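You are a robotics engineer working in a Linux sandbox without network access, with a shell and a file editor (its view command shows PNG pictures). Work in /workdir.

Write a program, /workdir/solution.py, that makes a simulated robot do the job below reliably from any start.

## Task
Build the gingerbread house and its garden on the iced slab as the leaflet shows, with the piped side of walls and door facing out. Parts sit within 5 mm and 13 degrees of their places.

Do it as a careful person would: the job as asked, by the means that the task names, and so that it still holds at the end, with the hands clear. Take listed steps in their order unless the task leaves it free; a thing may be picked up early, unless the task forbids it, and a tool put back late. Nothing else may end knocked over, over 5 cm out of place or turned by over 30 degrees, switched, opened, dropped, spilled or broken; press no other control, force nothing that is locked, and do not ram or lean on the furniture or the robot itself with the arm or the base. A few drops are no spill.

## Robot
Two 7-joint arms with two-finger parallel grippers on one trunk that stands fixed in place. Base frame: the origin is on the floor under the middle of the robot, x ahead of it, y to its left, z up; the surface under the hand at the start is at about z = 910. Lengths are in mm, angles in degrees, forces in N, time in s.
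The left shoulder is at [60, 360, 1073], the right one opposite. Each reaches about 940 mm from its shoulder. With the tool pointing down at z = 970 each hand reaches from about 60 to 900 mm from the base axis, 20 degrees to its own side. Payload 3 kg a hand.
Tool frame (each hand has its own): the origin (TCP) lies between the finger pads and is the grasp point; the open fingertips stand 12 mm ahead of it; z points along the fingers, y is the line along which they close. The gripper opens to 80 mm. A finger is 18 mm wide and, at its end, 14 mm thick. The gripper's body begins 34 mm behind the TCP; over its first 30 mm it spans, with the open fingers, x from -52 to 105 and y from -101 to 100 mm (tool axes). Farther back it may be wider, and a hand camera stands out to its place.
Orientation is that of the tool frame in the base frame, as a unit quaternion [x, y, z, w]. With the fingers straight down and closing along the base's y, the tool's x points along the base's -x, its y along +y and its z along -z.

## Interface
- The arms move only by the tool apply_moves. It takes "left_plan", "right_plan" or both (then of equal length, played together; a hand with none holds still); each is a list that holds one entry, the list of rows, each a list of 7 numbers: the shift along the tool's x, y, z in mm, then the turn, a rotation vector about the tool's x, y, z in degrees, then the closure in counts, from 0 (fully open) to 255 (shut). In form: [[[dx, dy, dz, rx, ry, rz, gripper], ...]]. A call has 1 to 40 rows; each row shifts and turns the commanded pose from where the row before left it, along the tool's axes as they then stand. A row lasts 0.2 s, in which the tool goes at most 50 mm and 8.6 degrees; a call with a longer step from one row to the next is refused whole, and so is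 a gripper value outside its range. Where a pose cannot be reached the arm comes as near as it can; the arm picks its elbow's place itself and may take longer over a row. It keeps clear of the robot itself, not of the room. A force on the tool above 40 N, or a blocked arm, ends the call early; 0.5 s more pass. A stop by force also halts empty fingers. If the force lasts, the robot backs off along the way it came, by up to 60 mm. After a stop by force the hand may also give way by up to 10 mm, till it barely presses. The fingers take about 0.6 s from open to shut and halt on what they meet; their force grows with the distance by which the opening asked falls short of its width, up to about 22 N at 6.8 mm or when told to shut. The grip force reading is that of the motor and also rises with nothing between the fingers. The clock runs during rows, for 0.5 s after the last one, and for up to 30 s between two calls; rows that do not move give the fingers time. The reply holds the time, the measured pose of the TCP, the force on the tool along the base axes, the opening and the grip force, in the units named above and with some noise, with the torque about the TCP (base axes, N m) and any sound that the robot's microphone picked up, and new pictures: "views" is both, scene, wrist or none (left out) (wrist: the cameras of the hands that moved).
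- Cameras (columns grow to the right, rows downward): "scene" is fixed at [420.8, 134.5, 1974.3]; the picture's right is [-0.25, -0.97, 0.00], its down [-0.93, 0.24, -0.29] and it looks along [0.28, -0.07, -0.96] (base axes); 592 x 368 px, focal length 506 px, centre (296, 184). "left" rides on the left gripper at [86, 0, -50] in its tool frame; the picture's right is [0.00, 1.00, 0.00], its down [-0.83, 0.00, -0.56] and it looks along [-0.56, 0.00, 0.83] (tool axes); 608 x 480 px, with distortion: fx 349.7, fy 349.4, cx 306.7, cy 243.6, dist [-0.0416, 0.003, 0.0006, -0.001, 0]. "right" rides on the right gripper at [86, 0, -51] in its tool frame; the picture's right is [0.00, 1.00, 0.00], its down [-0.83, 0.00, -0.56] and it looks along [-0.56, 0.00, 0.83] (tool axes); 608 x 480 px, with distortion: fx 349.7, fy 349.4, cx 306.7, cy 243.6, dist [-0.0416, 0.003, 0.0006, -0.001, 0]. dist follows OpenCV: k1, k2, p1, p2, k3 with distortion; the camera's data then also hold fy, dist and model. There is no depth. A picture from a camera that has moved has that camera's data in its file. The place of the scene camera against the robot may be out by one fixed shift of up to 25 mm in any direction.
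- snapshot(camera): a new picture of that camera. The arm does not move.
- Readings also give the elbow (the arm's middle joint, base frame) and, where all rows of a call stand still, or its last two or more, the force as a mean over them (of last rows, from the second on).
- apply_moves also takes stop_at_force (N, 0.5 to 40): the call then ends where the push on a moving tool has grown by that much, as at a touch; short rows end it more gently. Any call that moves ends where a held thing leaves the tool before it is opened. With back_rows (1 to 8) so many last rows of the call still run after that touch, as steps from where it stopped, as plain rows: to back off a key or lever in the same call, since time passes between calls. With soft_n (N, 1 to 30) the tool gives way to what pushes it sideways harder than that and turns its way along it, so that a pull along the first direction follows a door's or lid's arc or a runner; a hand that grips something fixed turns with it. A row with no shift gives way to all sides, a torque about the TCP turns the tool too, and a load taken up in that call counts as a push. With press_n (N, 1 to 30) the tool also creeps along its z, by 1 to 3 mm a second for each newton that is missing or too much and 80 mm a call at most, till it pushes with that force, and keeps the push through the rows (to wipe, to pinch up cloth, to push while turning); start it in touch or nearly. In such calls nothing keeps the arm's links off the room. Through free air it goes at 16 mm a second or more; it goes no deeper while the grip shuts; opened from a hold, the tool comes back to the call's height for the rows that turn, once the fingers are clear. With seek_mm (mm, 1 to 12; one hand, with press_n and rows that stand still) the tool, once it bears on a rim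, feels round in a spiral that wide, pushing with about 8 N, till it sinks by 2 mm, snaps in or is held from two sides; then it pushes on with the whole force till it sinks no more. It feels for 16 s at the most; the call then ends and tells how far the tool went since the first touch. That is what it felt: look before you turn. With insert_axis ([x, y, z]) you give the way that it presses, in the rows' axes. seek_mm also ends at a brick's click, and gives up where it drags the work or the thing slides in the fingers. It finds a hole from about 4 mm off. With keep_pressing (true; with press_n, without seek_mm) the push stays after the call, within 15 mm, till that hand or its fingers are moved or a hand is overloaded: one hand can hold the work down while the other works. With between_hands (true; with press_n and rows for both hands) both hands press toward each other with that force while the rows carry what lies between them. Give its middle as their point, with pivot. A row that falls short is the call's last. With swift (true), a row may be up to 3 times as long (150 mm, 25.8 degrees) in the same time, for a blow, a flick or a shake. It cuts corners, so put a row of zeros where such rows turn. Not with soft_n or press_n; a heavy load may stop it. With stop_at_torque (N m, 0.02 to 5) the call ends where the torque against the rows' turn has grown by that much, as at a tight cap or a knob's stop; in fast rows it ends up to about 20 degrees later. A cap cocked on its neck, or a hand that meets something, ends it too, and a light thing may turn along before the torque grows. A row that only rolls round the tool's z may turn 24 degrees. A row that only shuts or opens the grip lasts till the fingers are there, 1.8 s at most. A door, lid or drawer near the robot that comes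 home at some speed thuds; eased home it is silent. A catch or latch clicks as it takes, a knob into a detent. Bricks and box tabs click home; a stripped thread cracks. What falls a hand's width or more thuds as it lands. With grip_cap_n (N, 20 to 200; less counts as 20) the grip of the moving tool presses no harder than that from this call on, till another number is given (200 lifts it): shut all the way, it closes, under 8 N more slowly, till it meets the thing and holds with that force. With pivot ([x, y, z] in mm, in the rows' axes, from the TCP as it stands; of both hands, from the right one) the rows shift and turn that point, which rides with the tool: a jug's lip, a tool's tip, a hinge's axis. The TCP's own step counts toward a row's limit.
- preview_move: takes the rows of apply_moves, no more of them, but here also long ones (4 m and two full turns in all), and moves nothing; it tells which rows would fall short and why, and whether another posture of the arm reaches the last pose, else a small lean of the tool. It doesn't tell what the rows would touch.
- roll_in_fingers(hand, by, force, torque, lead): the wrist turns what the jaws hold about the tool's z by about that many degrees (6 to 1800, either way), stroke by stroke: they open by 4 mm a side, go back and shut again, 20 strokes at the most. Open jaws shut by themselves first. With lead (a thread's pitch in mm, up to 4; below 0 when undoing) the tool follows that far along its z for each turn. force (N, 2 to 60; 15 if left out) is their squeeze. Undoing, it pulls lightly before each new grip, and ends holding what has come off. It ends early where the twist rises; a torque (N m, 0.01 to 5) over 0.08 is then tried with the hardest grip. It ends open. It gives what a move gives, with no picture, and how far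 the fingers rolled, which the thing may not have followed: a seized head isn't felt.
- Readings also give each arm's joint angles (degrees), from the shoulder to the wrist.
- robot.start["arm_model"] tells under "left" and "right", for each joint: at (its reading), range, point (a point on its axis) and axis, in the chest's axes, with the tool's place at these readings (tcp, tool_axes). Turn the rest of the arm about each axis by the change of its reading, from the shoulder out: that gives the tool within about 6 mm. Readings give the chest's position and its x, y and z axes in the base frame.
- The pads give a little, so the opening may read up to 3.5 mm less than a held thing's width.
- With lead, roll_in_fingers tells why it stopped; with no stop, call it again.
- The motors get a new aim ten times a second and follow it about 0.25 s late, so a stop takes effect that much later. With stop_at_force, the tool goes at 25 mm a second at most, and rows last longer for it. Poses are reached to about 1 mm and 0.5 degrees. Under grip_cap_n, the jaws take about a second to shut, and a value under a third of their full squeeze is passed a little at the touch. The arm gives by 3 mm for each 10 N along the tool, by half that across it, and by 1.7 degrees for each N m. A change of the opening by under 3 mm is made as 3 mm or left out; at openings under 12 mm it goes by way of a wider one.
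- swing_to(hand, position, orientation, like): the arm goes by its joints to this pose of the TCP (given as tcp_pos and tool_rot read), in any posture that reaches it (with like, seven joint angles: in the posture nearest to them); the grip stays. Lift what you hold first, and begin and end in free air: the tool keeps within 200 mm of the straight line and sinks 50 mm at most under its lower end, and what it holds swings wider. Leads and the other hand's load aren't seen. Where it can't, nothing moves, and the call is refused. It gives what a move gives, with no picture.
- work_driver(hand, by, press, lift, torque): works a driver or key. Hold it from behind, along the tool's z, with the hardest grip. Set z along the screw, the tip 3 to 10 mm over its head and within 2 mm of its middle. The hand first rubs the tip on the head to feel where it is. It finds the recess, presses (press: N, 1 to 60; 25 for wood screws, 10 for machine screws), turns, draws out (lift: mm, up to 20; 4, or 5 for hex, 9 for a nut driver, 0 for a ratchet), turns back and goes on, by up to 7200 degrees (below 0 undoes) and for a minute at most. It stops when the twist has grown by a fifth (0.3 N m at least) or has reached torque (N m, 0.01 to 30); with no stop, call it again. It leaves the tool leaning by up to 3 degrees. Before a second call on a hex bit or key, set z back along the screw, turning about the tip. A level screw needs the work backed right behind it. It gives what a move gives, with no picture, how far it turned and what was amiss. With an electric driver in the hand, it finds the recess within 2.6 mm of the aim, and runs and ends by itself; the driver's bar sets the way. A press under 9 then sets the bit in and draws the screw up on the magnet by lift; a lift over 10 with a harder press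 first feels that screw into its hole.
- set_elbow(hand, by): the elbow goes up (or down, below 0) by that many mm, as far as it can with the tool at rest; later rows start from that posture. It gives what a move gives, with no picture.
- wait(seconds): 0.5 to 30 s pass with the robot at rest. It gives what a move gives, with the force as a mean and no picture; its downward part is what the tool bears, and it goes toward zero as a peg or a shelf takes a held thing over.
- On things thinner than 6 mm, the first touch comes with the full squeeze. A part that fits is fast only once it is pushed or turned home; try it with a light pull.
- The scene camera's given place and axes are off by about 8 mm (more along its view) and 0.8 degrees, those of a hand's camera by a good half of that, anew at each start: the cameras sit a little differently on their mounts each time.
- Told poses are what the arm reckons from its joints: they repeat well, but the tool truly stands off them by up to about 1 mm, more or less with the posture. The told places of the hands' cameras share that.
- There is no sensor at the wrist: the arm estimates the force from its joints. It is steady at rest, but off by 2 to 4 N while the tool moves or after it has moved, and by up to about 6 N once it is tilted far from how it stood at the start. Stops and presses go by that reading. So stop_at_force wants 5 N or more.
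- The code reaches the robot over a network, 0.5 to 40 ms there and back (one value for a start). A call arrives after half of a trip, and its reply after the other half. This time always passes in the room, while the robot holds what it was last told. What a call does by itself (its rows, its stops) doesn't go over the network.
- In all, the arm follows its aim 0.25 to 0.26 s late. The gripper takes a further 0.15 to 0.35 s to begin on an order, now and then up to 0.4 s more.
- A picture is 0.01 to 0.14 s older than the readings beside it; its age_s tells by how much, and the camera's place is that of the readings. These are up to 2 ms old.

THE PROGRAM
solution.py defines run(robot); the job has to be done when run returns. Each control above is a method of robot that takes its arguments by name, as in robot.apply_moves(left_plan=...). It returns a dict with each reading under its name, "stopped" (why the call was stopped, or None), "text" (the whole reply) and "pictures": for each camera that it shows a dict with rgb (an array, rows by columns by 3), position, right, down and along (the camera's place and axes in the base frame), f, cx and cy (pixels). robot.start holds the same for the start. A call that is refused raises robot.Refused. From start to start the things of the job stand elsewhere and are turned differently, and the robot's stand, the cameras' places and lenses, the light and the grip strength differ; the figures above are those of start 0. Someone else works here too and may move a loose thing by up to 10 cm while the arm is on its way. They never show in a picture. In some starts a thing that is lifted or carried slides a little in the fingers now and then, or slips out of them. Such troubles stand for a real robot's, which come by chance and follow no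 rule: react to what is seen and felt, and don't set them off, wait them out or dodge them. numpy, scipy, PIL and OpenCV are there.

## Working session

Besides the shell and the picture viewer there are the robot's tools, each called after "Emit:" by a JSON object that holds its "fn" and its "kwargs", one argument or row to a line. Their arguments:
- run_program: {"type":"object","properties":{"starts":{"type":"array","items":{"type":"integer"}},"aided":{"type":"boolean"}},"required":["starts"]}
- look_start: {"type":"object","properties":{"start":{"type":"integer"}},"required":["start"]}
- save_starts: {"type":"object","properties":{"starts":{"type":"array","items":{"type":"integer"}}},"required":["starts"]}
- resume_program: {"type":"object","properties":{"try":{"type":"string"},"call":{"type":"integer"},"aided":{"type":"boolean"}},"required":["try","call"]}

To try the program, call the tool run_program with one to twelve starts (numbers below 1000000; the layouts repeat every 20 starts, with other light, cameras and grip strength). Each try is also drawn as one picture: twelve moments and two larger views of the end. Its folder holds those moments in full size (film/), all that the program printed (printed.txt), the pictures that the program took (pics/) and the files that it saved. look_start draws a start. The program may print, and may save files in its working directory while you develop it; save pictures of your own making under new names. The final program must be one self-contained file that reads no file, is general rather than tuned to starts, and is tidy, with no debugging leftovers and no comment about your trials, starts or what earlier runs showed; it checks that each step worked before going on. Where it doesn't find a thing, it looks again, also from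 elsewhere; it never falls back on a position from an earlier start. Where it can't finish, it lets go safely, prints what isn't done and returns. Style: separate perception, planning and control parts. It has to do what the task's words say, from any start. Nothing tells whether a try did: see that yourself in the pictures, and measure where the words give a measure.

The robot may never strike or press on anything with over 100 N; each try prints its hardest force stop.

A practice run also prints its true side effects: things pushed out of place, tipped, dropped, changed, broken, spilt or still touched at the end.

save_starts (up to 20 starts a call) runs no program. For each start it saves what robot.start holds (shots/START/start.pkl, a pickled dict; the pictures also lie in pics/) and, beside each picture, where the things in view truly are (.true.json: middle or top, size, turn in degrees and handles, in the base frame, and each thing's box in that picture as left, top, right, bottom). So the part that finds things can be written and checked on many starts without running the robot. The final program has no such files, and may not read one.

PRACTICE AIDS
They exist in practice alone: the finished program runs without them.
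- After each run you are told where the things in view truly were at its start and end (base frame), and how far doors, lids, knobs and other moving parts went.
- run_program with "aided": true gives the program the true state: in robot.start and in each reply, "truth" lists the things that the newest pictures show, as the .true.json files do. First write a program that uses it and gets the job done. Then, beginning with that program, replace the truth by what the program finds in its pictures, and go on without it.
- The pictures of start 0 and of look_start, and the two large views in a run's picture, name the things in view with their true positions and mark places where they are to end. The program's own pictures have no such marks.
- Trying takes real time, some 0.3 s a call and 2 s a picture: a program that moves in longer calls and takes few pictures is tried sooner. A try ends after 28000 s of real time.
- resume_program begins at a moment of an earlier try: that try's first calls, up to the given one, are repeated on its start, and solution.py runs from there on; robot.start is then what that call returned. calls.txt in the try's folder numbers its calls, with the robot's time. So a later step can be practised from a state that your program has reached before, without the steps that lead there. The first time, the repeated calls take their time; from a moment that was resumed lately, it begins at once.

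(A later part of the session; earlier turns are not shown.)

```bash
cd /workdir; cat src/e_control.py; cat w/dbg.py w/nat.py w/build.sh
```

```text
# --------------------------------------------------------------------------------------------
# Control: the arms
# --------------------------------------------------------------------------------------------

HOVER, SAG = 20.0, 22.0
GRIP_FORCE, NO_CAP, FIRM = 20.0, 200.0, 0.55
EASY_JOINTS = [0, -35, 0, 140, 0, 75, 0]


class Setback(Exception):
    """A step did not work; the message says what was seen or felt."""


class Slip(Setback):
    """The robot has felt a held thing leave the fingers."""


class Tangle(Setback):
    """A joint has come to its end."""


def paced(path, speed):
    """The poses, one for each row, that follow a path at up to speed mm a row, gently at both ends."""
    marks = np.r_[0, np.cumsum([stride(a, b) for a, b in itertools.pairwise(path)])]
    poses, done = [], 0.0
    while done < marks[-1] - 0.01:
        done = min(done + min(speed, 7 + 0.7 * done, 4 + 0.4 * (marks[-1] - done)), marks[-1])
        k = np.searchsorted(marks, done)
        poses.append(blend(path[k - 1], path[k], (done - marks[k - 1]) / (marks[k] - marks[k - 1])))
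    return poses


class Arm:
    """One arm with its hand and camera."""

    def __init__(self, rig, side):
        self.rig, self.side, self.camera, self.closure = rig, side, Camera(), 0
        start = rig.robot.start
        self.shoulder = np.add(start["chest position"], start["arm_model"][side]["point"][0])
        self.rest = shift(390, np.sign(self.shoulder[1]) * 500, TABLE + 260) @ DOWN
        self.hand = Thing("hand", hand_shape(80))
        self.read(start)

    @property
    def pose(self):
        return self.hand.pose

    @property
    def posture(self):
        return Posture(self.shoulder, self.pose)

    @property
    def contorted(self):
        """Whether the elbow has wandered to the side or the wrist has flipped over."""
        return abs(self.joints[2]) > 45 or abs(self.joints[4]) > 125 or self.joints[5] < 0

    def read(self, reply):
        self.gap, self.force = reply[f"{self.side}_finger_gap"], np.array(reply[f"{self.side}_wrist_force"])
        self.grip_force, self.joints = reply[f"{self.side}_finger_force"], np.array(reply[f"{self.side}_joint angles"])
        pose = shift(*reply[f"{self.side}_tcp_pos"])
        pose[:3, :3] = Rotation.from_quat(reply[f"{self.side}_tool_rot"]).as_matrix()
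        self.hand.pose, self.hand.shape = pose, hand_shape(round(self.gap))

    def play(self, poses, **options):
        """Plays one row for each pose, counted from where the tool is. Returns why it stopped early, or None."""
        stopped, last = None, self.pose
        while poses and not stopped:
            chunk, poses = poses[:40], poses[40:]
            rows = [[*map(float, untwist(inverse(a) @ b)), self.closure] for a, b in itertools.pairwise([last, *chunk])]
            reply, last = self.rig.call("apply_moves", **{f"{self.side}_plan": [rows]}, **options), chunk[-1]
            shortfalls = (line for line in reply["text"].splitlines() if "out of reach" in line)
            stopped = reply["stopped"] or next(shortfalls, None)
        return stopped

    def follow(self, path, speed):
        """Follows a path through free air to its end. If it cannot, it goes back a little along the way it came."""
        poses = paced([self.pose, *path], speed) + [path[-1]]
        stopped = self.play(poses)
        if not stopped and stride(self.pose, path[-1]) > 5:
            stopped = self.play(paced([self.pose, path[-1]], speed) + [path[-1]])
        if stopped and "left the tool" in stopped:
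            raise Slip(f"the {self.side} hand has lost its hold")
        if stopped or stride(self.pose, path[-1]) > 8:
            passed = poses[:np.argmin([stride(self.pose, pose) for pose in poses])]
            self.play(paced([self.pose, *passed[:-5:-1]], speed / 2))
            trouble = Tangle if stopped and "at its end" in stopped else Setback
            raise trouble(f"the {self.side} arm did not arrive ({stopped or 'it fell short'})")

    def feel_way(self, pose, speed=3.0, force=8.0):
        """Goes slowly straight to a pose, unless it meets something. Returns how far it stays short."""
        self.play(paced([self.pose, pose], speed) + [pose], stop_at_force=force)
        return np.linalg.norm((pose - self.pose)[:3, 3])

    def settle(self, pose, point, tolerance=0.25):
        """Takes a pose so exactly that a point in the tool frame is within tolerance, sideways."""
        self.follow([pose], 6)
        for _ in range(4):
            error = apply(pose, point) - apply(self.pose, point)
            if np.linalg.norm(error[:2]) < tolerance:
                break
            self.follow([shift(*0.8 * error[:2]) @ self.pose], 6)

    def back_off(self):
        """Draws the fingers straight back from what lies between them."""
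        self.follow([self.pose @ shift(z=-STANDOFF)], 10)

    def rise(self, height):
        """Goes straight up by a height, or as much of it as the arm reaches."""
        self.play(paced([self.pose, shift(z=height) @ self.pose], 10))

    def press(self, pose, force=17.0):
        """Goes down towards a pose till the fingertips touch, and then bears on what they touch."""
        self.feel_way(pose, 1.2, 6)
        for _ in range(8):
            if self.force[2] > force:
                return
            self.play([shift(z=-np.clip((force - self.force[2]) / 3, 1, 3)) @ self.pose] * 3)
        raise Setback("the fingertips find nothing to bear on")

    def set_opening(self, gap):
        """Takes the fingers to a width, or as far as what lies between them allows, and waits till they rest."""
        self.closure, cap = round(255 * (1 - gap / 80)), NO_CAP if gap else GRIP_FORCE
        for _ in range(5):
            before = self.gap
            if not self.play([self.pose], grip_cap_n=cap) and (abs(self.gap - before) < 0.4 or self.gap > 79):
                return

    def holds(self, width, least=0.18):
        """Whether the fingers bear on something of about this width. A small force is averaged for longer."""
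        forces = []
        while len(forces) < 12 and sum(forces) < 6:
            self.play([self.pose])
            forces.append(self.grip_force)
        return np.mean(forces) > least and abs(self.gap + 1 - width) < 3.5 + width / 30

    def grasp(self, width, squeeze):
        """Shuts the fingers on a part. Returns whether they hold it.

        On a soft part they first only close in, which lines it up, and then squeeze it a little tighter each time.
        """
        self.set_opening(width + 0.6 if squeeze else 0)
        for extra in (-0.3, 0, 0.3, 0.6) if squeeze else ():
            self.set_opening(width + 4.5)
            self.set_opening(width - squeeze - extra)
            if self.holds(width, FIRM):
                return True
        return not squeeze and self.holds(width, FIRM)


class Rig:
    """Both arms, kept out of each other's way."""

    def __init__(self, robot, world):
        self.robot, self.world = robot, world
        self.arms = self.left, self.right = Arm(self, "left"), Arm(self, "right")
        self.lowest = TABLE + 150

    def call(self, control, **arguments):
        """Uses one of the robot's controls and takes in the readings."""
        try:
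            reply = getattr(self.robot, control)(**arguments)
        except self.robot.Refused as refusal:
            raise Setback(f"the robot refused: {refusal}") from refusal
        for arm in self.arms:
            arm.read(reply)
        return reply

    def other(self, arm):
        return self.right if arm is self.left else self.left

    def idle_arms(self):
        return [arm for arm in self.arms if not self.world.load(arm.hand)]

    def nearer_arm(self, point):
        return min(self.idle_arms(), key=lambda arm: np.linalg.norm(point - arm.shoulder))

    def heights(self, margin):
        world = self.world
        things = [thing for thing in [*world.scene(), world.backdrop]
                  if thing.known and thing.carrier not in (self.left.hand, self.right.hand)]
        return HeightMap(things, margin, self.lowest)

    def bulk(self, arm):
        """Points in the tool frame that cover the hand and what it holds, even if that slides down in the fingers."""
        load = [apply(slide @ part.local, part.shape.cloud) for part in self.world.load(arm.hand)
                for slide in (shift(), shift(z=SAG), shift(*-SAG * arm.pose[2, :3]))]
        return np.vstack([hand_points(min(arm.gap, 80)), *load])

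    def path_to(self, arm, target):
        margin = 22 if arm in self.idle_arms() else 14
        return route(arm.shoulder, arm.pose, target, self.bulk(arm), self.heights(margin))

    def room_on_way(self, arm, poses):
        """How near an arm comes to the other one, as that stands, at some poses."""
        return Posture(arm.shoulder, poses).room_from(self.other(arm).posture).min()

    def go(self, arm, target):
        """Takes the hand, and what it holds, over everything on the table to a pose."""
        speed = 40 if arm in self.idle_arms() else 24
        try:
            arm.follow(self.path_to(arm, target), speed)
        except Tangle:
            self.unwind(arm)
            arm.follow(self.path_to(arm, target), speed)

    def travel(self, arm, target):
        """Goes to a pose; an idle arm in the way gives way."""
        if stride(arm.pose, target) < 1:
            return
        other = self.other(arm)
        if arm in self.idle_arms() and arm.contorted:
            self.unwind(arm)
        self.make_way(arm, self.path_to(arm, target))
        try:
            self.go(arm, target)
        except Slip:
            raise
        except Setback:
            if other not in self.idle_arms() or stride(other.pose, other.rest) < 10:
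                raise
            self.withdraw(other)
            self.go(arm, target)

    def retreat(self, arm):
        """Where a hand is out of the other's way: at rest, or with a load on its own side near the table's front."""
        if arm in self.idle_arms():
            return arm.rest
        pose = placed_at((450, np.sign(arm.shoulder[1]) * 200, TABLE + 100), DOWN)
        return shift(z=self.heights(14).lift(Posture(arm.shoulder, pose), self.bulk(arm))[0]) @ pose

    def withdraw(self, arm):
        """Takes a hand out of the other's way. If the other arm bars the way back, that one goes first."""
        other = self.other(arm)
        mine, theirs = (self.room_on_way(each, self.path_to(each, self.retreat(each))) for each in (arm, other))
        if mine < min(25, theirs - 15):
            self.go(other, self.retreat(other))
        try:
            self.go(arm, self.retreat(arm))
        except Slip:
            raise
        except Setback:
            self.go(other, self.retreat(other))
            self.go(arm, self.retreat(arm))

    def make_way(self, arm, poses):
        if self.other(arm) in self.idle_arms() and self.room_on_way(arm, poses) < 25:
            self.withdraw(self.other(arm))

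    def unwind(self, arm):
        """Swings an arm back to its usual posture, high over its own side of the table."""
        pose = shift(430, np.sign(arm.shoulder[1]) * 330, TABLE + 300) @ DOWN
        raised = placed_at((*arm.pose[:2, 3], pose[2, 3]), righted(arm.pose, 0.5))
        with contextlib.suppress(Setback):
            arm.follow(self.path_to(arm, raised), 24)
        self.call("swing_to", hand=arm.side, position=pose[:3, 3].tolist(), like=EASY_JOINTS,
                  orientation=Rotation.from_matrix(pose[:3, :3]).as_quat().tolist())

    def shot(self, arm, picture=None):
        """A new picture of an arm's camera, or a given one, with the hands as they stand."""
        picture = picture or self.robot.snapshot(camera=arm.side)["pictures"][arm.side]
        return Shot(picture, arm.camera, [Thing("hand", each.hand.shape, pose=each.pose) for each in self.arms])

    def viewpoints(self, arm, point, distances, avoided=None):
        """Where an arm can look at a point from, clear of the given poses of the other arm."""
        other = self.other(arm)
        if avoided is None:
            avoided = other.rest if other in self.idle_arms() else other.pose
        views = Viewpoints(arm.shoulder, point, distances, self.heights(22), Posture(other.shoulder, avoided))
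        if not len(views.poses):
            raise Setback(f"the {arm.side} camera cannot get a view")
        return views

    def look_from(self, arm, pose):
        self.travel(arm, pose)
        if arm.closure:
            arm.set_opening(80)
        return self.shot(arm)

    def look_at(self, arm, point, distance, azimuth, depression):
        """A picture of a point from about the given side, counted from the way that the arm points."""
        views = self.viewpoints(arm, point, (distance, 1.25 * distance))
        return self.look_from(arm, views.nearest(heading(point - arm.shoulder) + azimuth, depression))




# ---- debugging aids
import pickle as _pk, time as _time, traceback as _tb
np.set_printoptions(precision=2, suppress=True, linewidth=200)
_N = dict(call=0, shot=0, truth={}, part=None)
_F = open('log.txt', 'w')
def _log(*a): _F.write(' '.join([f"[{_N['call']} {_time.process_time():.0f}s]", *map(str, a)]) + '\n'); _F.flush()
_print = print
_P = []
class _Stop(Exception): pass
LIMIT, RESUME, DROPS, UNTIL, SKIP, TRIES, FROM = 9, None, {}, None, (), 4, None
def print(*a):
    _log('PRINT', *a); _P.append(a[0])
    if len(_P) > LIMIT: raise _Stop()
class _Spy:
    def __init__(s, r): s.r = r; s.start = r.start; s.Refused = r.Refused; s.last = r.start
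    def __getattr__(s, n):
        def f(**k):
            _N['call'] += 1
            rep = getattr(s.r, n)(**k)
            if rep.get('truth'): _N['truth'] = rep['truth']
            if n != 'snapshot':
                s.last = rep
                t = [l[:260] for l in rep.get('text', '').split('\n') if l and not l.startswith(('left_', 'right_', 'chest', 't:', 'left joints allow', 'right joints allow', 'stops so far', 'truth'))]
                if t: _log('   TEXT', t)
            return rep
        return f
_rig_init = Rig.__init__
def _ri(s, robot, world): _rig_init(s, _Spy(robot), world); _N['rig'] = s
Rig.__init__ = _ri
_shot = Rig.shot
def _sh(s, arm, picture=None):
    picture = picture or s.robot.snapshot(camera=arm.side)["pictures"][arm.side]
    shot = _shot(s, arm, picture); _N['shot'] += 1; shot.n = _N['shot']
    w = s.world
    _pk.dump(dict(jpg=cv2.imencode('.jpg', np.asarray(picture['rgb']), [cv2.IMWRITE_JPEG_QUALITY, 97, cv2.IMWRITE_JPEG_SAMPLING_FACTOR, cv2.IMWRITE_JPEG_SAMPLING_FACTOR_444])[1],
        picture={k: v for k, v in picture.items() if k != 'rgb'}, side=arm.side, call=_N['call'], truth=_N['truth'],
        hands=[(a.gap, a.pose) for a in s.arms], mounts=[(a.camera.mount.value, a.camera.gains) for a in s.arms],
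        world={t.name: (t.pose, t.carrier.name if t.carrier else None) for t in w.scene() + [w.backdrop] if t.known}), open(f's{shot.n:03d}.pkl', 'wb'))
    return shot
Rig.shot = _sh
_fit = fit
def fit(unknowns, shots, scene, *a, **k):
    r = _fit(unknowns, shots, scene, *a, **k)
    if not _N.get('quiet'): _log('  fit', [getattr(s, 'n', 0) for s in shots], *[f'{u.thing.name} ' + '+'.join(f'{sum(m.matched for m in u.matches if m.shot is s)}/{sum(m.expected for m in u.matches if m.shot is s)}' for s in shots) + f' d{u.offset.value}' for u in unknowns])
    else: _N['quiet'].append(f'{unknowns[0].matched}/{unknowns[0].expected}')
    return r
def _true(part):
    T = _N['truth']; T = T.get('things', []) if isinstance(T, dict) else T
    T = [t for t in T if 'centre' in t and part.name.split()[-1] in t['name']]
    if not T or not part.known: return ''
    t = min(T, key=lambda t: np.linalg.norm(t['centre'] - part.middle))
    return f"belief-truth {part.middle - t['centre']} size {t.get('size')}"
def _wrap(cls, name, after=None, before=None):
    f = getattr(cls, name)
    def g(s, *a, **k):
        if before: before(s, *a, **k)
        r = f(s, *a, **k)
        if after: after(s, r, *a, **k)
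        return r
    setattr(cls, name, g)
def _q(s, r, part, shots, guesses):
    q = _N.pop('quiet'); _log('  recognise', [x.n for x in shots], part.name, f'{r:.2f}', *q[1:], part.middle, 'x', part.pose[:3, 0], 'z', part.pose[:3, 2], _true(part))
_wrap(Finder, 'recognise', _q, lambda s, *a: _N.__setitem__('quiet', ['']))
_wrap(Carry, 'measure', lambda s, r, *a: _log('  measured', untwist(inverse(s.world.slab.pose @ s.goal) @ s.part.pose) if hasattr(s, 'goal') else '', 'in hand', untwist(s.part.local @ s.grip.pose), _true(s.part)))
_wrap(Finder, 'in_place', lambda s, r, part, shots: _log('  IN PLACE', part.name, r, np.array(misfit(part, s.world.slab.pose @ part.seat)), apply(part.local, part.shape.middle) - apply(part.seat, part.shape.middle), _true(part)))
_wrap(Arm, 'feel_way', lambda s, r, *a, **k: _log('  feel', s.side, f'short {r:.1f}', s.force))
_wrap(Arm, 'play', lambda s, r, poses, **k: _M.write(f"{_N['call']} {s.side} {len(poses)} {untwist(inverse(poses[-1]) @ s.pose) if poses else None} {s.pose[:3, 3]} {s.force} {s.gap} {s.rig.robot.last[s.side + '_finger_force']} {s.joints.round().astype(int)} {str(r)[:30] if r else ''}\n"))
_M = open('moves.txt', 'w', buffering=1)
_wrap(Arm, 'press', lambda s, r, *a, **k: _log('  press', s.side, s.force, s.pose[:3, 3]))
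_wrap(Arm, 'set_opening', lambda s, r, gap: gap != 80 and _log('  opening', s.side, gap, s.gap, s.rig.robot.last[s.side + '_finger_force']))
_wrap(Builder, 'plan', lambda s, t, part, target: _log('  plan', part.name, *([f'| {h.arm.side} g{h.grip.cost:.1f} c{h.cost:.1f} gap{h.gap} at{h.grip.pose[:3, 3]} z{h.tool[:3, 2]}' for h in t] if t else ['NONE'])))
_wrap(Arm, 'holds', lambda s, r, *a: (not r or s.grip_force < 5) and _log('  holds', s.side, r, a, s.gap, s.grip_force))
_wrap(Slider, 'relocate', lambda s, r, move: _log('  slid', s.tray.name, move, s.moved, heading(s.tray.pose[:3, 0])))
_persist = persist
def _things(w): return [w.slab, w.rack, w.board, w.backdrop, *w.parts]
def _save(what):
    b = _N['builder']; _N['step'] = _N.get('step', 0) + 1
    _pk.dump(dict(what=what, call=_N['call'], shot=_N['shot'], world={t.name: (t.local, t.carrier.name if t.carrier else None) for t in _things(b.world)},
        arms=[(a.camera.mount.value, a.camera.gains, a.closure) for a in b.rig.arms], moved=b.slab.moved, mishap=b.mishap,
        start={k: b.rig.robot.start[k] for k in ('arm_model', 'chest position')}), open(f"st{_N['call']:04d}.pkl", 'wb'))
def persist(what, attempts, step, *a):
    if attempts < 6: return _persist(what, attempts, step, *a)
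    if UNTIL and UNTIL in what: raise _Stop()
    if any(k in what for k in SKIP): return True
    def logged(*a): _log('=====', what); _save(what); step(*a)
    if not _persist(what, TRIES, logged, *a): print('FAILED', what); _N['builder'].mishap = False; _BAD.append(what)
    return True
_BAD = []
_review = Builder.review
Builder.review = lambda s, parts: _review(s, [p for p in parts if not any(p.name in w for w in _BAD) and not any(k in p.name for k in SKIP)])
_plan_shove = plan_shove
def plan_shove(arms, world, part):
    r = _plan_shove(arms, world, part); _log('  SHOVE', part.name, *((r[0].side, r[1][:3, 3], r[1][:3, 2], r[2], r[3]) if r else ['NONE'])); return r
_binit, _steps = Builder.__init__, Builder.steps
def _bi(s, robot):
    _N['builder'] = s
    if not RESUME: return _binit(s, robot)
    d = _N['resumed'] = _pk.load(open('/workdir/runs/' + RESUME, 'rb'))
    for k, v in d['start'].items(): robot.start.setdefault(k, v)
    _binit(s, robot); _N['call'], _N['shot'] = d['call'], d['shot']; names = {t.name: t for t in _things(s.world)}
    for n, (p, c) in d['world'].items(): names[n].local, names[n].carrier = p, names.get(c)
    for a, (m, g, c) in zip(s.rig.arms, d['arms']): a.camera.mount.value, a.camera.gains, a.closure = m, g, c
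    s.slab.moved, s.mishap, s.rig.lowest = d['moved'], d['mishap'], TABLE + 50
def _st(s):
    steps = _steps(s)
    return steps[[x[0] for x in steps].index(FROM or _N['resumed']['what']):] if RESUME else steps
Builder.__init__, Builder.steps = _bi, _st
_travel = Rig.travel
def _tr(s, arm, target):
    load = s.world.load(arm.hand)
    if load and load[0].name in DROPS:
        path = s.path_to(arm, target); far = np.r_[0, np.cumsum([stride(a, b) for a, b in itertools.pairwise(path)])]
        s.make_way(arm, path); arm.follow(path[:max(3, np.searchsorted(far, min(DROPS.pop(load[0].name), far[-1])))], 24)
        _log('  DROP at', load[0].middle); arm.set_opening(80)
        raise Setback('forced drop')
    _travel(s, arm, target)
Rig.travel = _tr
_run = run
def run(robot):
    try: _run(robot)
    except _Stop: pass
    except Exception: _log(_tb.format_exc()); _print(_tb.format_exc()[-600:])
    _print(len(_P), 'prints;', *[p for p in _P if p.startswith('FAILED')], _P[-1:])
    _log('END', _N['rig'].robot.last.get('t'))
LIMIT,TRIES=25,6
#!/bin/bash
cd /workdir
cat src/[a-y]_*.py > solution.py
for x in "$@"; do cat w/$x.py >> solution.py; done
python -c "import ast;ast.parse(open('solution.py').read())" && wc -l solution.py
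```

```bash
cd /workdir; cat w/ds.py; cat w/sub.py; ls runs | tail -14; cd runs; grep -h "slid rack" */log.txt | wc -l; for r in 048_start176 048_start178 048_start187; do echo $r; grep -E "=====|PRINT" $r/log.txt | cut -c1-150 | head -42 | tail -32; done
```

```text
"loads the shots that dbg.py saved in a run folder"
from lib import *
def world_of(d):
    w=World();names={t.name:t for t in [w.slab,w.rack,w.board,w.backdrop,*w.parts]}
    for n,(p,c) in d['world'].items(): names[n].local=p
    for n,(p,c) in d['world'].items():
        if c in names: names[n].put_on(names[c])
    return w
class Run:
        s.d={int(f[-7:-4]):f for f in glob.glob(f'/workdir/runs/{path}/s[0-9]*.pkl')}
        s.cams={'left':Camera(),'right':Camera()}
        s.last=s.raw(max(s.d))
        for c,(m,g) in zip(s.cams.values(),s.last['mounts']): c.mount.value=m;c.gains=g
    def raw(s,n): return pickle.load(open(s.d[n],'rb'))
    def world(s,n=None): return world_of(s.last if n is None else s.raw(n))
    def shot(s,n):
        d=s.raw(n);p=dict(d['picture']);p['rgb']=cv2.imdecode(d['jpg'],1)
        sh=Shot(p,s.cams[d['side']],[Thing('hand',hand_shape(round(g)),pose=q) for g,q in d['hands']]);sh.n=n
        return sh
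def crop(shot,point,h=60,scale=3,things=(),img=None):
    im=np.uint8(shot.rgb[:,:,::-1]) if img is None else np.uint8(np.dstack([img]*3)*255)
    im=cv2.resize(im,None,fx=scale,fy=scale,interpolation=cv2.INTER_CUBIC)
    for t in things:
        for c in t.colours:
            l,_=outline(t,c,[],shot.pose[:3,3])
            for p in shot.project(apply(t.pose,l)): cv2.circle(im,tuple(np.int32((p+.5)*scale)),1,(255,0,255),-1)
    c=np.int32(shot.project(np.array(point,float))*scale);H=h*scale
    im=cv2.copyMakeBorder(im,H,H,H,H,0);c=np.clip(c,0,[im.shape[1]-2*H,im.shape[0]-2*H])
    return cv2.rotate(im[c[1]:c[1]+2*H,c[0]:c[0]+2*H],cv2.ROTATE_180)
def recal(st):
    r=Run(f'008_start{st}');m,P=pickle.load(open('recal.pkl','rb'))[st]
    for k,c in r.cams.items(): c.mount.value=m[k]
    w=r.world();w.slab.pose=P
    return r,w
def plan_view(shot,frame,xr,yr,z,s=3,shape=None):
    a=np.arange(yr[1],yr[0],-1/s);b=np.arange(xr[1],xr[0],-1/s);A,B=np.meshgrid(a,b)
    uv=shot.project(apply(frame,np.dstack([B,A,A*0+z]))).astype('f4')
    im=np.uint8(np.clip(cv2.remap(shot.rgb,uv[...,0],uv[...,1],cv2.INTER_CUBIC),0,255))[:,:,::-1].copy()
    for v in range(int(yr[0])//20*20+20,int(yr[1]),20): x=int((yr[1]-v)*s);cv2.putText(im,str(v),(x-10,im.shape[0]-12),0,.35,(255,0,0));cv2.line(im,(x,im.shape[0]-8),(x,im.shape[0]),(255,0,0))
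    for v in range(int(xr[0])//20*20+20,int(xr[1]),20): y=int((xr[1]-v)*s);cv2.putText(im,str(v),(9,y+3),0,.35,(255,0,0));cv2.line(im,(0,y),(8,y),(255,0,0))
    if shape:
        for c,p in shape.pieces:
            cv2.polylines(im,[cv2.convexHull(np.int32(np.c_[(yr[1]-p[:,1])*s,(xr[1]-p[:,0])*s]))],True,(0,255,0),1)
    return im
def refit_tray(w,tray,shots):
    parts=w.load(tray);pieces=[(c,apply(p.local,k)) for p in parts for c,k in p.shape.pieces]
    t=Thing('t',Shape(tray.shape.pieces+pieces),('brown','green'),tray.pose);u=Unknown(t,[10,10,.5,0,0,4]);fit([u],shots,[],(8,4,3,2));tray.pose=t.pose
    t.colours=('wood','brown','green');u2=Unknown(t,[.01]*6);fit([u2],shots,[],(4,2));return u,u2
def state_world(run,call):
    d=pickle.load(open(f'/workdir/runs/{run}/st{call:04d}.pkl','rb'));w=World();names={t.name:t for t in [w.slab,w.rack,w.board,w.backdrop,*w.parts]}
    for n,(p,c) in d['world'].items(): names[n].local,names[n].carrier=p,names.get(c)
    return w
class FA:
    def __init__(s,side): s.side=side;s.shoulder=np.array([60,360 if side=='left' else -360,1073.])
ARMS=[FA('left'),FA('right')]
def show(plan): return [f'{h.arm.side} g{h.grip.cost:.1f} c{h.cost:.1f} gap{h.gap} {h.part[:3,3]} z{h.tool[:3,2]}' for h in plan] if plan else None
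def sub(f,a,b):
    f='/workdir/src/'+f;s=open(f).read(); assert s.count(a)==1,(f,a,s.count(a)); open(f,'w').write(s.replace(a,b))
def between(f,a,b,new):
    f='/workdir/src/'+f;s=open(f).read(); assert s.count(a)==1,(f,a,s.count(a)); i=s.index(a);j=s.index(b,i+1) if b else len(s); open(f,'w').write(s[:i]+new+s[j:])
047_start172
047_start173
047_start174
047_start191
048_start175
048_start176
048_start177
048_start178
048_start179
048_start182
048_start183
048_start184
048_start187
048_start194
11
048_start176
[255 203s] PRINT Setback (set in the plain gable): no hand can take it to its place.
[255 203s] ===== set in the plain gable
[335 314s] PRINT Setback (set in the plain gable): no hand can take it to its place.
[335 314s] ===== set in the plain gable
[415 436s] PRINT Setback (set in the plain gable): no hand can take it to its place.
[415 436s] ===== set in the plain gable
[495 555s] PRINT Setback (set in the plain gable): no hand can take it to its place.
[495 555s] ===== set in the plain gable
[575 666s] PRINT Setback (set in the plain gable): no hand can take it to its place.
[575 666s] ===== set in the plain gable
[655 776s] PRINT Setback (set in the plain gable): no hand can take it to its place.
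[655 776s] PRINT FAILED set in the plain gable
[655 776s] ===== set in the star gable
[745 887s] PRINT Setback (set in the star gable): no hand can take it to its place.
[745 887s] ===== set in the star gable
[842 996s] PRINT Setback (set in the star gable): no hand can take it to its place.
[842 996s] ===== set in the star gable
[942 1108s] PRINT Setback (set in the star gable): no hand can take it to its place.
[942 1108s] ===== set in the star gable
[1042 1218s] PRINT Setback (set in the star gable): no hand can take it to its place.
[1042 1218s] ===== set in the star gable
[1145 1321s] PRINT Setback (set in the star gable): no hand can take it to its place.
[1145 1321s] ===== set in the star gable
[1214 1474s] PRINT Setback (set in the star gable): it is nowhere to be seen.
[1214 1474s] PRINT FAILED set in the star gable
[1214 1474s] ===== set in the left side wall
[1225 1477s] PRINT Setback (set in the left side wall): the fingers met something on their way to it.
[1225 1477s] ===== set in the left side wall
[1257 1482s] PRINT Setback (set in the left side wall): the fingers met something on their way to it.
[1257 1482s] ===== set in the left side wall
[1289 1488s] PRINT Setback (set in the left side wall): the fingers met something on their way to it.
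[1289 1488s] ===== set in the left side wall
048_start178
[184 89s] PRINT Setback (set in the plain gable): it is not seen in its place after it was let go.
[184 89s] ===== set in the plain gable
[236 117s] ===== set in the star gable
[281 125s] ===== set in the left side wall
[335 132s] PRINT Setback (lowering the left side wall): it stopped 7 mm and 0 degrees from its place.
[380 135s] ===== set in the right side wall
[439 142s] ===== set in the chimney
[486 148s] ===== set in the door
[541 165s] PRINT Setback (set in the door): it is not seen in its place after it was let go.
[541 165s] ===== set in the door
[594 239s] PRINT Setback (set in the door): it leans, and no hand can get at it.
[594 239s] ===== set in the door
[650 305s] PRINT Setback (set in the door): it leans, and no hand can get at it.
[650 305s] ===== set in the door
[700 380s] PRINT Setback (set in the door): it leans, and no hand can get at it.
[700 380s] ===== set in the door
[751 436s] PRINT Setback (set in the door): it leans, and no hand can get at it.
[751 436s] ===== set in the door
[835 514s] PRINT Setback (set in the door): it leans, and no hand can get at it.
[835 514s] PRINT FAILED set in the door
[835 514s] ===== set in the right roof panel
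[883 535s] PRINT Setback (set in the right roof panel): it is not seen in its place after it was let go.
[883 535s] ===== set in the right roof panel
[961 621s] PRINT Setback (set in the right roof panel): it is nowhere to be seen.
[961 621s] ===== set in the right roof panel
[1023 671s] PRINT Setback (set in the right roof panel): it is nowhere to be seen.
[1023 671s] ===== set in the right roof panel
[1083 725s] PRINT Setback (set in the right roof panel): it is nowhere to be seen.
[1083 725s] ===== set in the right roof panel
[1147 777s] PRINT Setback (set in the right roof panel): it is nowhere to be seen.
[1147 777s] ===== set in the right roof panel
[1209 834s] PRINT Setback (set in the right roof panel): it is nowhere to be seen.
048_start187
[113 77s] ===== set in the star gable
[155 84s] ===== set in the left side wall
[213 107s] PRINT Setback (lowering the left side wall): it stopped 15 mm and 1 degrees from its place.
[255 122s] PRINT Setback (lowering the left side wall): it stopped 9 mm and 0 degrees from its place.
[259 122s] PRINT Setback (put the left side wall back): the left hand has lost its hold.
[263 122s] PRINT Setback (set in the left side wall): it does not go in as it is held.
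[263 122s] ===== set in the left side wall
[331 163s] PRINT Setback (set in the left side wall): the fingers find no hold on it.
[331 163s] ===== set in the left side wall
[391 200s] PRINT Setback (set in the left side wall): the fingers find no hold on it.
[391 200s] ===== set in the left side wall
[451 260s] PRINT Setback (set in the left side wall): no hand can take it as it lies.
[451 260s] ===== set in the left side wall
[479 286s] PRINT Setback (set in the left side wall): no hand can take it as it lies.
[479 286s] ===== set in the left side wall
[505 310s] PRINT Setback (set in the left side wall): no hand can take it as it lies.
[505 310s] PRINT FAILED set in the left side wall
[505 310s] ===== set in the right side wall
[543 317s] PRINT Setback (lowering the right side wall): it stopped 60 mm and 0 degrees from its place.
[564 319s] PRINT Setback (lowering the right side wall): it stopped 61 mm and 0 degrees from its place.
[574 319s] PRINT Setback (set in the right side wall): it does not go in as it is held.
[574 319s] ===== set in the right side wall
[604 343s] PRINT Setback (set in the right side wall): no hand can take it as it lies.
[604 343s] ===== set in the right side wall
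[632 367s] PRINT Setback (set in the right side wall): no hand can take it as it lies.
[632 367s] ===== set in the right side wall
[658 390s] PRINT Setback (set in the right side wall): no hand can take it as it lies.
[658 390s] ===== set in the right side wall
[686 413s] PRINT Setback (set in the right side wall): no hand can take it as it lies.
[686 413s] ===== set in the right side wall
[714 436s] PRINT Setback (set in the right side wall): no hand can take it as it lies.
[714 436s] PRINT FAILED set in the right side wall
```

```bash
cd /workdir/runs; for f in $(grep -l "slid rack" */log.txt); do echo $f; grep -A8 "slid rack" $f | grep -E "slid rack|recognise|plan " | cut -c1-230 | head -4; done; echo; sed -n '1,400p' 048_start178/log.txt | grep -nE "recognise|plan |PRINT|SHOVE|=====" | awk -F'[][ ]' '$2>=541 && $2<=600' | cut -c1-240
```

```text
010_start62/log.txt
[205 121s]   slid rack [-24.   0.   0.] [-22.49  -2.88  -0.  ] 4.910121238191431
[209 122s]   recognise [82, 83] plain gable True 232/304 215/232 [838.46 333.2  968.48] z [-0.01 -0.    1.  ] belief-truth [-0.54  0.2   0.48] size [126.0, 7.0, 93.0]
[209 122s]   plan plain gable left [0.18 1.19 0.  ] 19 25 [ 0.  0. 72.] [-0.   -0.26 -0.97]
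010_start66/log.txt
[356 156s]   slid rack [-32.   0.   0.] [-33.19   0.03  -0.  ] -0.5318751169241549
[360 158s]   recognise [162, 163] plain gable True 232/292 222/228 [833.3  409.94 968.08] z [-0.  0.  1.] belief-truth [ 0.3  -0.06  0.08] size [126.0, 7.0, 93.0]
[360 158s]   plan plain gable left [0.   1.29 0.32] 25 25 [ 0.  0. 72.] [-0. -0. -1.]
016_start106/log.txt
[149 76s]   slid rack [-32.   0.   0.] [-27.97  -0.59  -0.  ] -0.4232757173795782
[153 78s]   recognise [44, 45] plain gable 0.96 234/294 31/389 34/326 221/230 [839.61 409.65 967.96] x [-1.    0.01 -0.  ] z [-0.  0.  1.] belief-truth [ 0.61  0.65 -0.04] size [126.0, 7.0, 93.0]
[153 78s]   plan plain gable | left g0.0 c1.6 gap25 at[ 0.  0. 72.] z[ 0. -0. -1.] | left g0.0 c0.7 gap25 at[ 0.  0. 72.] z[ 0.  0. -1.]
019_start102/log.txt
[255 108s]   slid rack [-24.   0.   0.] [-22.43  -2.08  -0.  ] 5.430552185391761
[259 110s]   recognise [69, 70] plain gable 0.96 235/299 25/350 29/289 221/231 28/284 28/354 235/299 [837.19 335.34 968.07] x [-1.  -0.1 -0. ] z [-0.  0.  1.] belief-truth [-0.81  0.34  0.07] size [126.0, 7.0, 93.0]
[259 111s]   plan plain gable | left g0.2 c0.9 gap25 at[ 0.  0. 72.] z[ 0.03 -0.26 -0.97] | left g0.2 c0.3 gap25 at[ 0.  0. 72.] z[-0.   -0.26 -0.97]
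023_start122/log.txt
[186 85s]   slid rack [-24.   0.   0.] [-19.06  -6.85  -0.  ] 3.269471763694289
[190 87s]   recognise [55, 56] plain gable 0.95 233/295 26/373 26/289 219/231 22/297 33/367 232/295 [843.23 326.51 967.84] x [-1.   -0.06 -0.  ] z [-0.  0.  1.] belief-truth [ 0.23 -0.49 -0.16] size [126.0, 7.0, 93.0]
[190 87s]   plan plain gable | left g0.2 c1.5 gap25 at[ 0.  0. 72.] z[ 0.02 -0.26 -0.97] | left g0.2 c0.3 gap25 at[ 0.  0. 72.] z[-0.   -0.26 -0.97]
024_start126/log.txt
[161 74s]   slid rack [-32.   0.   0.] [-29.14  -2.19  -0.  ] -0.872375081949143
[165 77s]   recognise [50, 51] plain gable 0.97 234/293 29/371 27/310 223/229 32/312 30/373 234/293 [839.34 406.92 968.02] x [-1.    0.02 -0.  ] z [-0.  0.  1.] belief-truth [ 0.34 -0.08  0.02] size [126.0, 7.0, 93.0]
[165 77s]   plan plain gable | left g0.0 c1.5 gap25 at[ 0.  0. 72.] z[ 0. -0. -1.] | left g0.0 c0.8 gap25 at[ 0.  0. 72.] z[ 0. -0. -1.]
027_start136/log.txt
[153 68s]   slid rack [-24.   0.   0.] [-26.5   -1.17  -0.  ] 4.040644490459445
[157 70s]   recognise [48, 49] plain gable 0.97 233/291 31/381 27/327 220/227 28/327 30/381 233/291 [830.79 441.56 968.21] x [-1.   -0.07 -0.  ] z [-0.  0.  1.] belief-truth [-0.21  0.56  0.21] size [126.0, 7.0, 93.0]
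[157 70s]   plan plain gable | left g0.2 c1.3 gap25 at[ 0.  0. 72.] z[ 0.02 -0.26 -0.97] | left g0.2 c0.0 gap25 at[ 0.  0. 72.] z[-0.   -0.26 -0.97]
037_start156/log.txt
[185 88s]   slid rack [-24.   0.   0.] [-28.78  -1.35   0.  ] 3.8856793374576473
[189 90s]   recognise [57, 58] plain gable 0.68 234/294 25/380 23/326 218/230 [830.75 441.59 968.09] x [1.   0.07 0.  ] z [-0.  0.  1.] belief-truth [ 0.75 -0.41  0.09] size [126.0, 7.0, 93.0]
[189 90s]   plan plain gable | left g0.2 c1.5 gap25 at[ 0.  0. 72.] z[-0.02  0.26 -0.97] | left g0.2 c0.0 gap25 at[ 0.  0. 72.] z[ 0.01 -0.26 -0.97]
037_start162/log.txt
[177 87s]   slid rack [-24.   0.   0.] [-21.43  -2.73  -0.  ] 4.8605737363257715
[181 89s]   recognise [55, 56] plain gable 0.96 219/229 35/283 31/348 237/291 [837.54 332.18 968.05] x [-1.   -0.09 -0.  ] z [-0.  0.  1.] belief-truth [ 0.54 -0.82  0.05] size [126.0, 7.0, 93.0]
[181 89s]   plan plain gable | left g0.2 c1.2 gap19 at[ 0.  0. 72.] z[ 0.02 -0.26 -0.97] | left g0.2 c0.5 gap25 at[ 0.  0. 72.] z[-0.01 -0.26 -0.97]
048_start176/log.txt
[165 81s]   slid rack [-24.   0.   0.] [-20.18  -2.27  -0.  ] 2.93861643721248
[169 83s]   recognise [50, 51] plain gable 0.17 69/394 37/362 32/260 70/218 34/261 58/346 72/385 [843.36 438.65 959.08] x [-0.99 -0.05  0.11] z [0.11 0.02 0.99] belief-truth [-3.64  0.65 -7.92] size [126.0, 7.0, 93.0]
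[179 94s]   recognise [54, 55, 56] plain gable 0.85 99/568 522/613 160/613 65/518 57/528 32/493 45/511 94/591 171/610 181/351 73/357 150/345 69/413 60/345 60/432 80/612 56/582 28/437 330/354 [846.51 438.9  967.67] x [ 0.97  0.05 -
[179 97s]   plan plain gable NONE
048_start182/log.txt
[199 99s]   slid rack [-24.   0.   0.] [-25.5    0.45   0.  ] 5.88833250412835
[203 101s]   recognise [55, 56] plain gable 0.87 331/381 30/375 33/299 217/228 [832.1  336.42 968.3 ] x [0.99 0.1  0.  ] z [-0.  0.  1.] belief-truth [ 0.1  -0.58  0.3 ] size [126.0, 7.0, 93.0]
[203 102s]   plan plain gable | left g0.0 c2.1 gap25 at[ 0.  0. 72.] z[ 0. -0. -1.] | left g0.0 c1.4 gap25 at[ 0.  0. 72.] z[ 0. -0. -1.]

295:[541 165s] PRINT Setback (set in the door): it is not seen in its place after it was let go.
296:[541 165s] ===== set in the door
297:[545 166s]   recognise [154, 155] door 0.85 25/78 22/55 14/26 8/23 20/32 29/89 25/55 23/35 23/50 55/65 [681.26  90.58 945.05] x [ 0.97 -0.02  0.25] z [-0.25  0.01  0.97] belief-truth [ 0.26 -0.42  0.05] size [32.0, 7.0, 50.0]
309:[563 178s]   recognise [162, 163] plain gable 0.91 219/241 25/277 25/439 219/415 [800.22  88.17 963.7 ] x [-0.9   0.01  0.44] z [ 0.44 -0.    0.9 ] belief-truth [ 0.22  0.17 -0.3 ] size [126.0, 7.0, 93.0]
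310:[563 181s]   plan plain gable NONE
311:[563 185s]   plan plain gable NONE
312:[563 189s]   plan plain gable NONE
313:[563 202s]   SHOVE plain gable left [799.91 115.56 992.73] [ 0.  0. -1.] [-202.45   55.81   -0.  ] 3
321:[582 212s]   recognise [166, 167, 168] plain gable 0.00 7/318 5/293 12/369 4/345 11/366 9/294 11/305 11/334 8/319 24/162 24/302 15/456 15/584 15/654 0/0 5/204 0/0 0/0 0/0 [646.73 154.08 919.5 ] x [-0.  0. -1.] z [-0.61  0.79  0.  ] beli
322:[594 236s]   recognise [172, 173, 174] plain gable 0.91 151/295 20/395 56/369 43/275 265/318 290/319 69/324 46/308 26/360 97/325 186/325 48/348 19/385 35/453 20/408 31/503 39/351 39/536 290/579 [795.19  88.61 964.25] x [-0.94  0.    0.3
323:[594 239s]   plan plain gable NONE
324:[594 239s] PRINT Setback (set in the door): it leans, and no hand can get at it.
325:[594 239s] ===== set in the door
326:[598 240s]   recognise [175, 176] door 0.62 32/61 14/59 29/55 26/42 27/52 16/61 33/61 [678.55  90.9  945.93] x [-0.93  0.01 -0.37] z [-0.37  0.02  0.93] belief-truth [ 0.55 -0.1  -0.07] size [32.0, 7.0, 50.0]
```

```bash
cd /workdir/runs; grep -E "recognise|plan |PRINT|SHOVE|=====" 048_start187/log.txt | awk -F'[][ ]' '$2>=259 && $2<=480' | cut -c1-250; grep -E "recognise|plan |PRINT|SHOVE|=====" 048_start178/log.txt | awk -F'[][ ]' '$2>=541 && $2<=600' | cut -c1-250
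```

```text
[259 122s] PRINT Setback (put the left side wall back): the left hand has lost its hold.
[263 122s] PRINT Setback (set in the left side wall): it does not go in as it is held.
[263 122s] ===== set in the left side wall
[270 126s]   recognise [80, 81, 82] left side wall 0.96 325/338 322/336 322/333 46/239 46/152 52/148 28/213 75/332 324/336 325/338 215/233 96/270 93/260 110/343 24/286 0/0 254/335 215/233 215/233 [716.67 436.58 953.06] x [ 1.    0.06 -0.  ] z [ 0.01 
[291 134s]   recognise [89, 90] plain gable 0.10 27/219 17/227 16/330 43/383 22/218 46/388 29/335 15/227 22/335 43/385 [768.5   40.6  964.71] x [-1.    0.02 -0.02] z [-0.02 -0.01  1.  ] belief-truth [-41.5    1.6   36.71] size [126.0, 7.0, 93.0]
[299 143s]   recognise [92, 93, 94] plain gable 0.97 31/299 9/334 41/398 42/307 38/335 57/321 55/330 30/274 41/413 363/376 362/377 363/592 363/376 362/590 363/592 35/322 31/280 34/499 363/591 [810.74  38.93 926.39] x [ 0.32 -0.01  0.95] z [ 0.95 -0.0
[299 144s]   plan plain gable NONE
[299 146s]   plan plain gable NONE
[299 147s]   plan plain gable NONE
[299 151s]   SHOVE plain gable left [815.    38.72 945.35] [ 0.34 -0.   -0.94] [-4.51 19.48 -0.  ] 3
[317 160s]   recognise [97, 98, 99] plain gable 0.91 352/381 352/381 357/382 353/385 350/385 355/384 352/384 389/428 354/382 357/383 357/382 355/382 357/675 357/676 358/675 28/389 26/381 26/686 357/676 [805.44  58.12 929.77] x [-0.    0.01  1.  ] z [
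[317 162s]   plan plain gable | right g7.2 c3.5 gap80 at[14.11 48.34 33.  ] z[ 0.02  0.5  -0.87] | right g7.2 c1.5 gap80 at[14.11 48.34 33.  ] z[ 0.06  0.58 -0.81] | left g0.2 c1.5 gap25 at[ 0.  0. 72.] z[-0.1  -0.88 -0.47] | left g0.2 c0.0 gap25 at[
[331 163s] PRINT Setback (set in the left side wall): the fingers find no hold on it.
[331 163s] ===== set in the left side wall
[339 167s]   recognise [101, 102, 103] left side wall 0.96 331/345 330/343 331/344 331/344 331/345 74/317 331/344 331/344 331/344 330/345 225/238 215/228 29/207 28/149 24/282 0/0 268/339 226/238 226/238 [716.42 436.39 953.47] x [ 1.    0.06 -0.  ] z 
[360 180s]   recognise [110, 111, 112] plain gable 0.95 164/394 107/407 52/471 42/424 28/412 14/295 107/413 136/427 121/394 472/498 471/498 471/498 471/746 471/746 471/746 80/339 33/324 33/560 471/746 [823.84  63.23 923.7 ] x [ 0.26 -0.01  0.96] z [ 
[360 182s]   plan plain gable NONE
[360 183s]   plan plain gable NONE
[360 184s]   plan plain gable NONE
[360 188s]   SHOVE plain gable left [800.82  63.36 949.48] [ 0.34 -0.   -0.94] [52.96 28.19 -0.  ] 3
[378 198s]   recognise [115, 116, 117] plain gable 0.88 13/501 23/516 20/499 24/503 83/492 49/496 43/473 14/498 17/501 379/435 380/434 374/435 365/698 381/709 382/710 37/561 25/447 29/756 382/709 [844.29  74.52 921.45] x [ 0.2  -0.01  0.98] z [ 0.98 
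[378 200s]   plan plain gable | left g8.3 c7.9 gap80 at[ 12.5  -52.42  33.  ] z[-0.08 -0.72 -0.69] | left g8.3 c1.9 gap80 at[ 12.5  -52.42  33.  ] z[-0.21 -0.82 -0.53] | right g0.7 c1.9 gap25 at[ 0.  0. 72.] z[-0.05  0.82 -0.57] | right g0.7 c0.5 gap
[391 200s] PRINT Setback (set in the left side wall): the fingers find no hold on it.
[391 200s] ===== set in the left side wall
[397 204s]   recognise [119, 120, 121] left side wall 0.96 325/340 323/340 323/340 323/339 324/340 324/340 325/340 325/340 324/340 324/340 217/231 0/0 0/0 29/197 97/222 0/0 257/332 217/231 218/231 [716.39 436.42 953.29] x [ 1.    0.06 -0.  ] z [ 0.01
[419 219s]   recognise [128, 129, 130] plain gable 0.89 71/360 98/482 72/385 100/454 56/484 38/351 17/337 20/385 34/417 461/519 462/519 463/519 463/791 461/791 463/792 156/501 46/503 50/799 463/791 [871.53  76.   911.7 ] x [0.01 0.   1.  ] z [ 1.   -
[419 221s]   plan plain gable NONE
[419 222s]   plan plain gable NONE
[419 224s]   plan plain gable NONE
[419 226s]   SHOVE plain gable left [871.17  75.98 930.19] [ 0.64 -0.   -0.77] [ 7.31  6.83 -0.  ] 3
[435 236s]   recognise [132, 133, 134] plain gable 0.90 451/500 451/500 452/500 451/500 452/500 452/500 452/500 452/500 451/500 452/500 452/500 451/500 451/780 452/780 451/780 75/492 41/503 36/828 451/780 [877.74  80.22 911.77] x [0.01 0.01 1.  ] z [
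[435 238s]   plan plain gable NONE
[435 239s]   plan plain gable NONE
[435 241s]   plan plain gable NONE
[435 243s]   SHOVE plain gable left [877.38  80.19 930.28] [ 0.64 -0.   -0.77] [ 2.04 59.97 -0.  ] 3
[451 253s]   recognise [136, 137, 138] plain gable 0.93 464/501 465/501 465/501 465/501 464/501 465/501 463/501 467/501 465/501 463/501 464/501 464/501 463/788 463/788 465/788 53/474 33/505 34/834 464/788 [879.58 140.01 911.78] x [0.01 0.   1.  ] z [
[451 255s]   plan plain gable NONE
[451 256s]   plan plain gable NONE
[451 258s]   plan plain gable NONE
[451 260s]   SHOVE plain gable NONE
[451 260s] PRINT Setback (set in the left side wall): no hand can take it as it lies.
[451 260s] ===== set in the left side wall
[457 264s]   recognise [139, 140, 141] left side wall 0.98 326/337 328/337 327/337 329/337 328/337 87/316 326/337 325/337 327/337 327/337 217/231 213/226 34/273 32/288 19/188 42/324 261/330 217/231 218/231 [716.5  436.48 953.07] x [ 1.    0.06 -0.  ]
[479 279s]   recognise [148, 149, 150] plain gable 0.92 461/501 462/501 461/501 462/501 460/501 460/501 459/501 461/501 462/501 461/501 463/501 459/501 462/788 461/788 463/788 55/476 36/504 37/832 461/788 [879.42 139.97 911.92] x [0.01 0.   1.  ] z [
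[479 281s]   plan plain gable NONE
[479 282s]   plan plain gable NONE
[479 284s]   plan plain gable NONE
[479 286s]   SHOVE plain gable NONE
[479 286s] PRINT Setback (set in the left side wall): no hand can take it as it lies.
[479 286s] ===== set in the left side wall
[541 165s] PRINT Setback (set in the door): it is not seen in its place after it was let go.
[541 165s] ===== set in the door
[545 166s]   recognise [154, 155] door 0.85 25/78 22/55 14/26 8/23 20/32 29/89 25/55 23/35 23/50 55/65 [681.26  90.58 945.05] x [ 0.97 -0.02  0.25] z [-0.25  0.01  0.97] belief-truth [ 0.26 -0.42  0.05] size [32.0, 7.0, 50.0]
[563 178s]   recognise [162, 163] plain gable 0.91 219/241 25/277 25/439 219/415 [800.22  88.17 963.7 ] x [-0.9   0.01  0.44] z [ 0.44 -0.    0.9 ] belief-truth [ 0.22  0.17 -0.3 ] size [126.0, 7.0, 93.0]
[563 181s]   plan plain gable NONE
[563 185s]   plan plain gable NONE
[563 189s]   plan plain gable NONE
[563 202s]   SHOVE plain gable left [799.91 115.56 992.73] [ 0.  0. -1.] [-202.45   55.81   -0.  ] 3
[582 212s]   recognise [166, 167, 168] plain gable 0.00 7/318 5/293 12/369 4/345 11/366 9/294 11/305 11/334 8/319 24/162 24/302 15/456 15/584 15/654 0/0 5/204 0/0 0/0 0/0 [646.73 154.08 919.5 ] x [-0.  0. -1.] z [-0.61  0.79  0.  ] belief-truth [-33.
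[594 236s]   recognise [172, 173, 174] plain gable 0.91 151/295 20/395 56/369 43/275 265/318 290/319 69/324 46/308 26/360 97/325 186/325 48/348 19/385 35/453 20/408 31/503 39/351 39/536 290/579 [795.19  88.61 964.25] x [-0.94  0.    0.33] z [ 0.33 -0
[594 239s]   plan plain gable NONE
[594 239s] PRINT Setback (set in the door): it leans, and no hand can get at it.
[594 239s] ===== set in the door
[598 240s]   recognise [175, 176] door 0.62 32/61 14/59 29/55 26/42 27/52 16/61 33/61 [678.55  90.9  945.93] x [-0.93  0.01 -0.37] z [-0.37  0.02  0.93] belief-truth [ 0.55 -0.1  -0.07] size [32.0, 7.0, 50.0]
```

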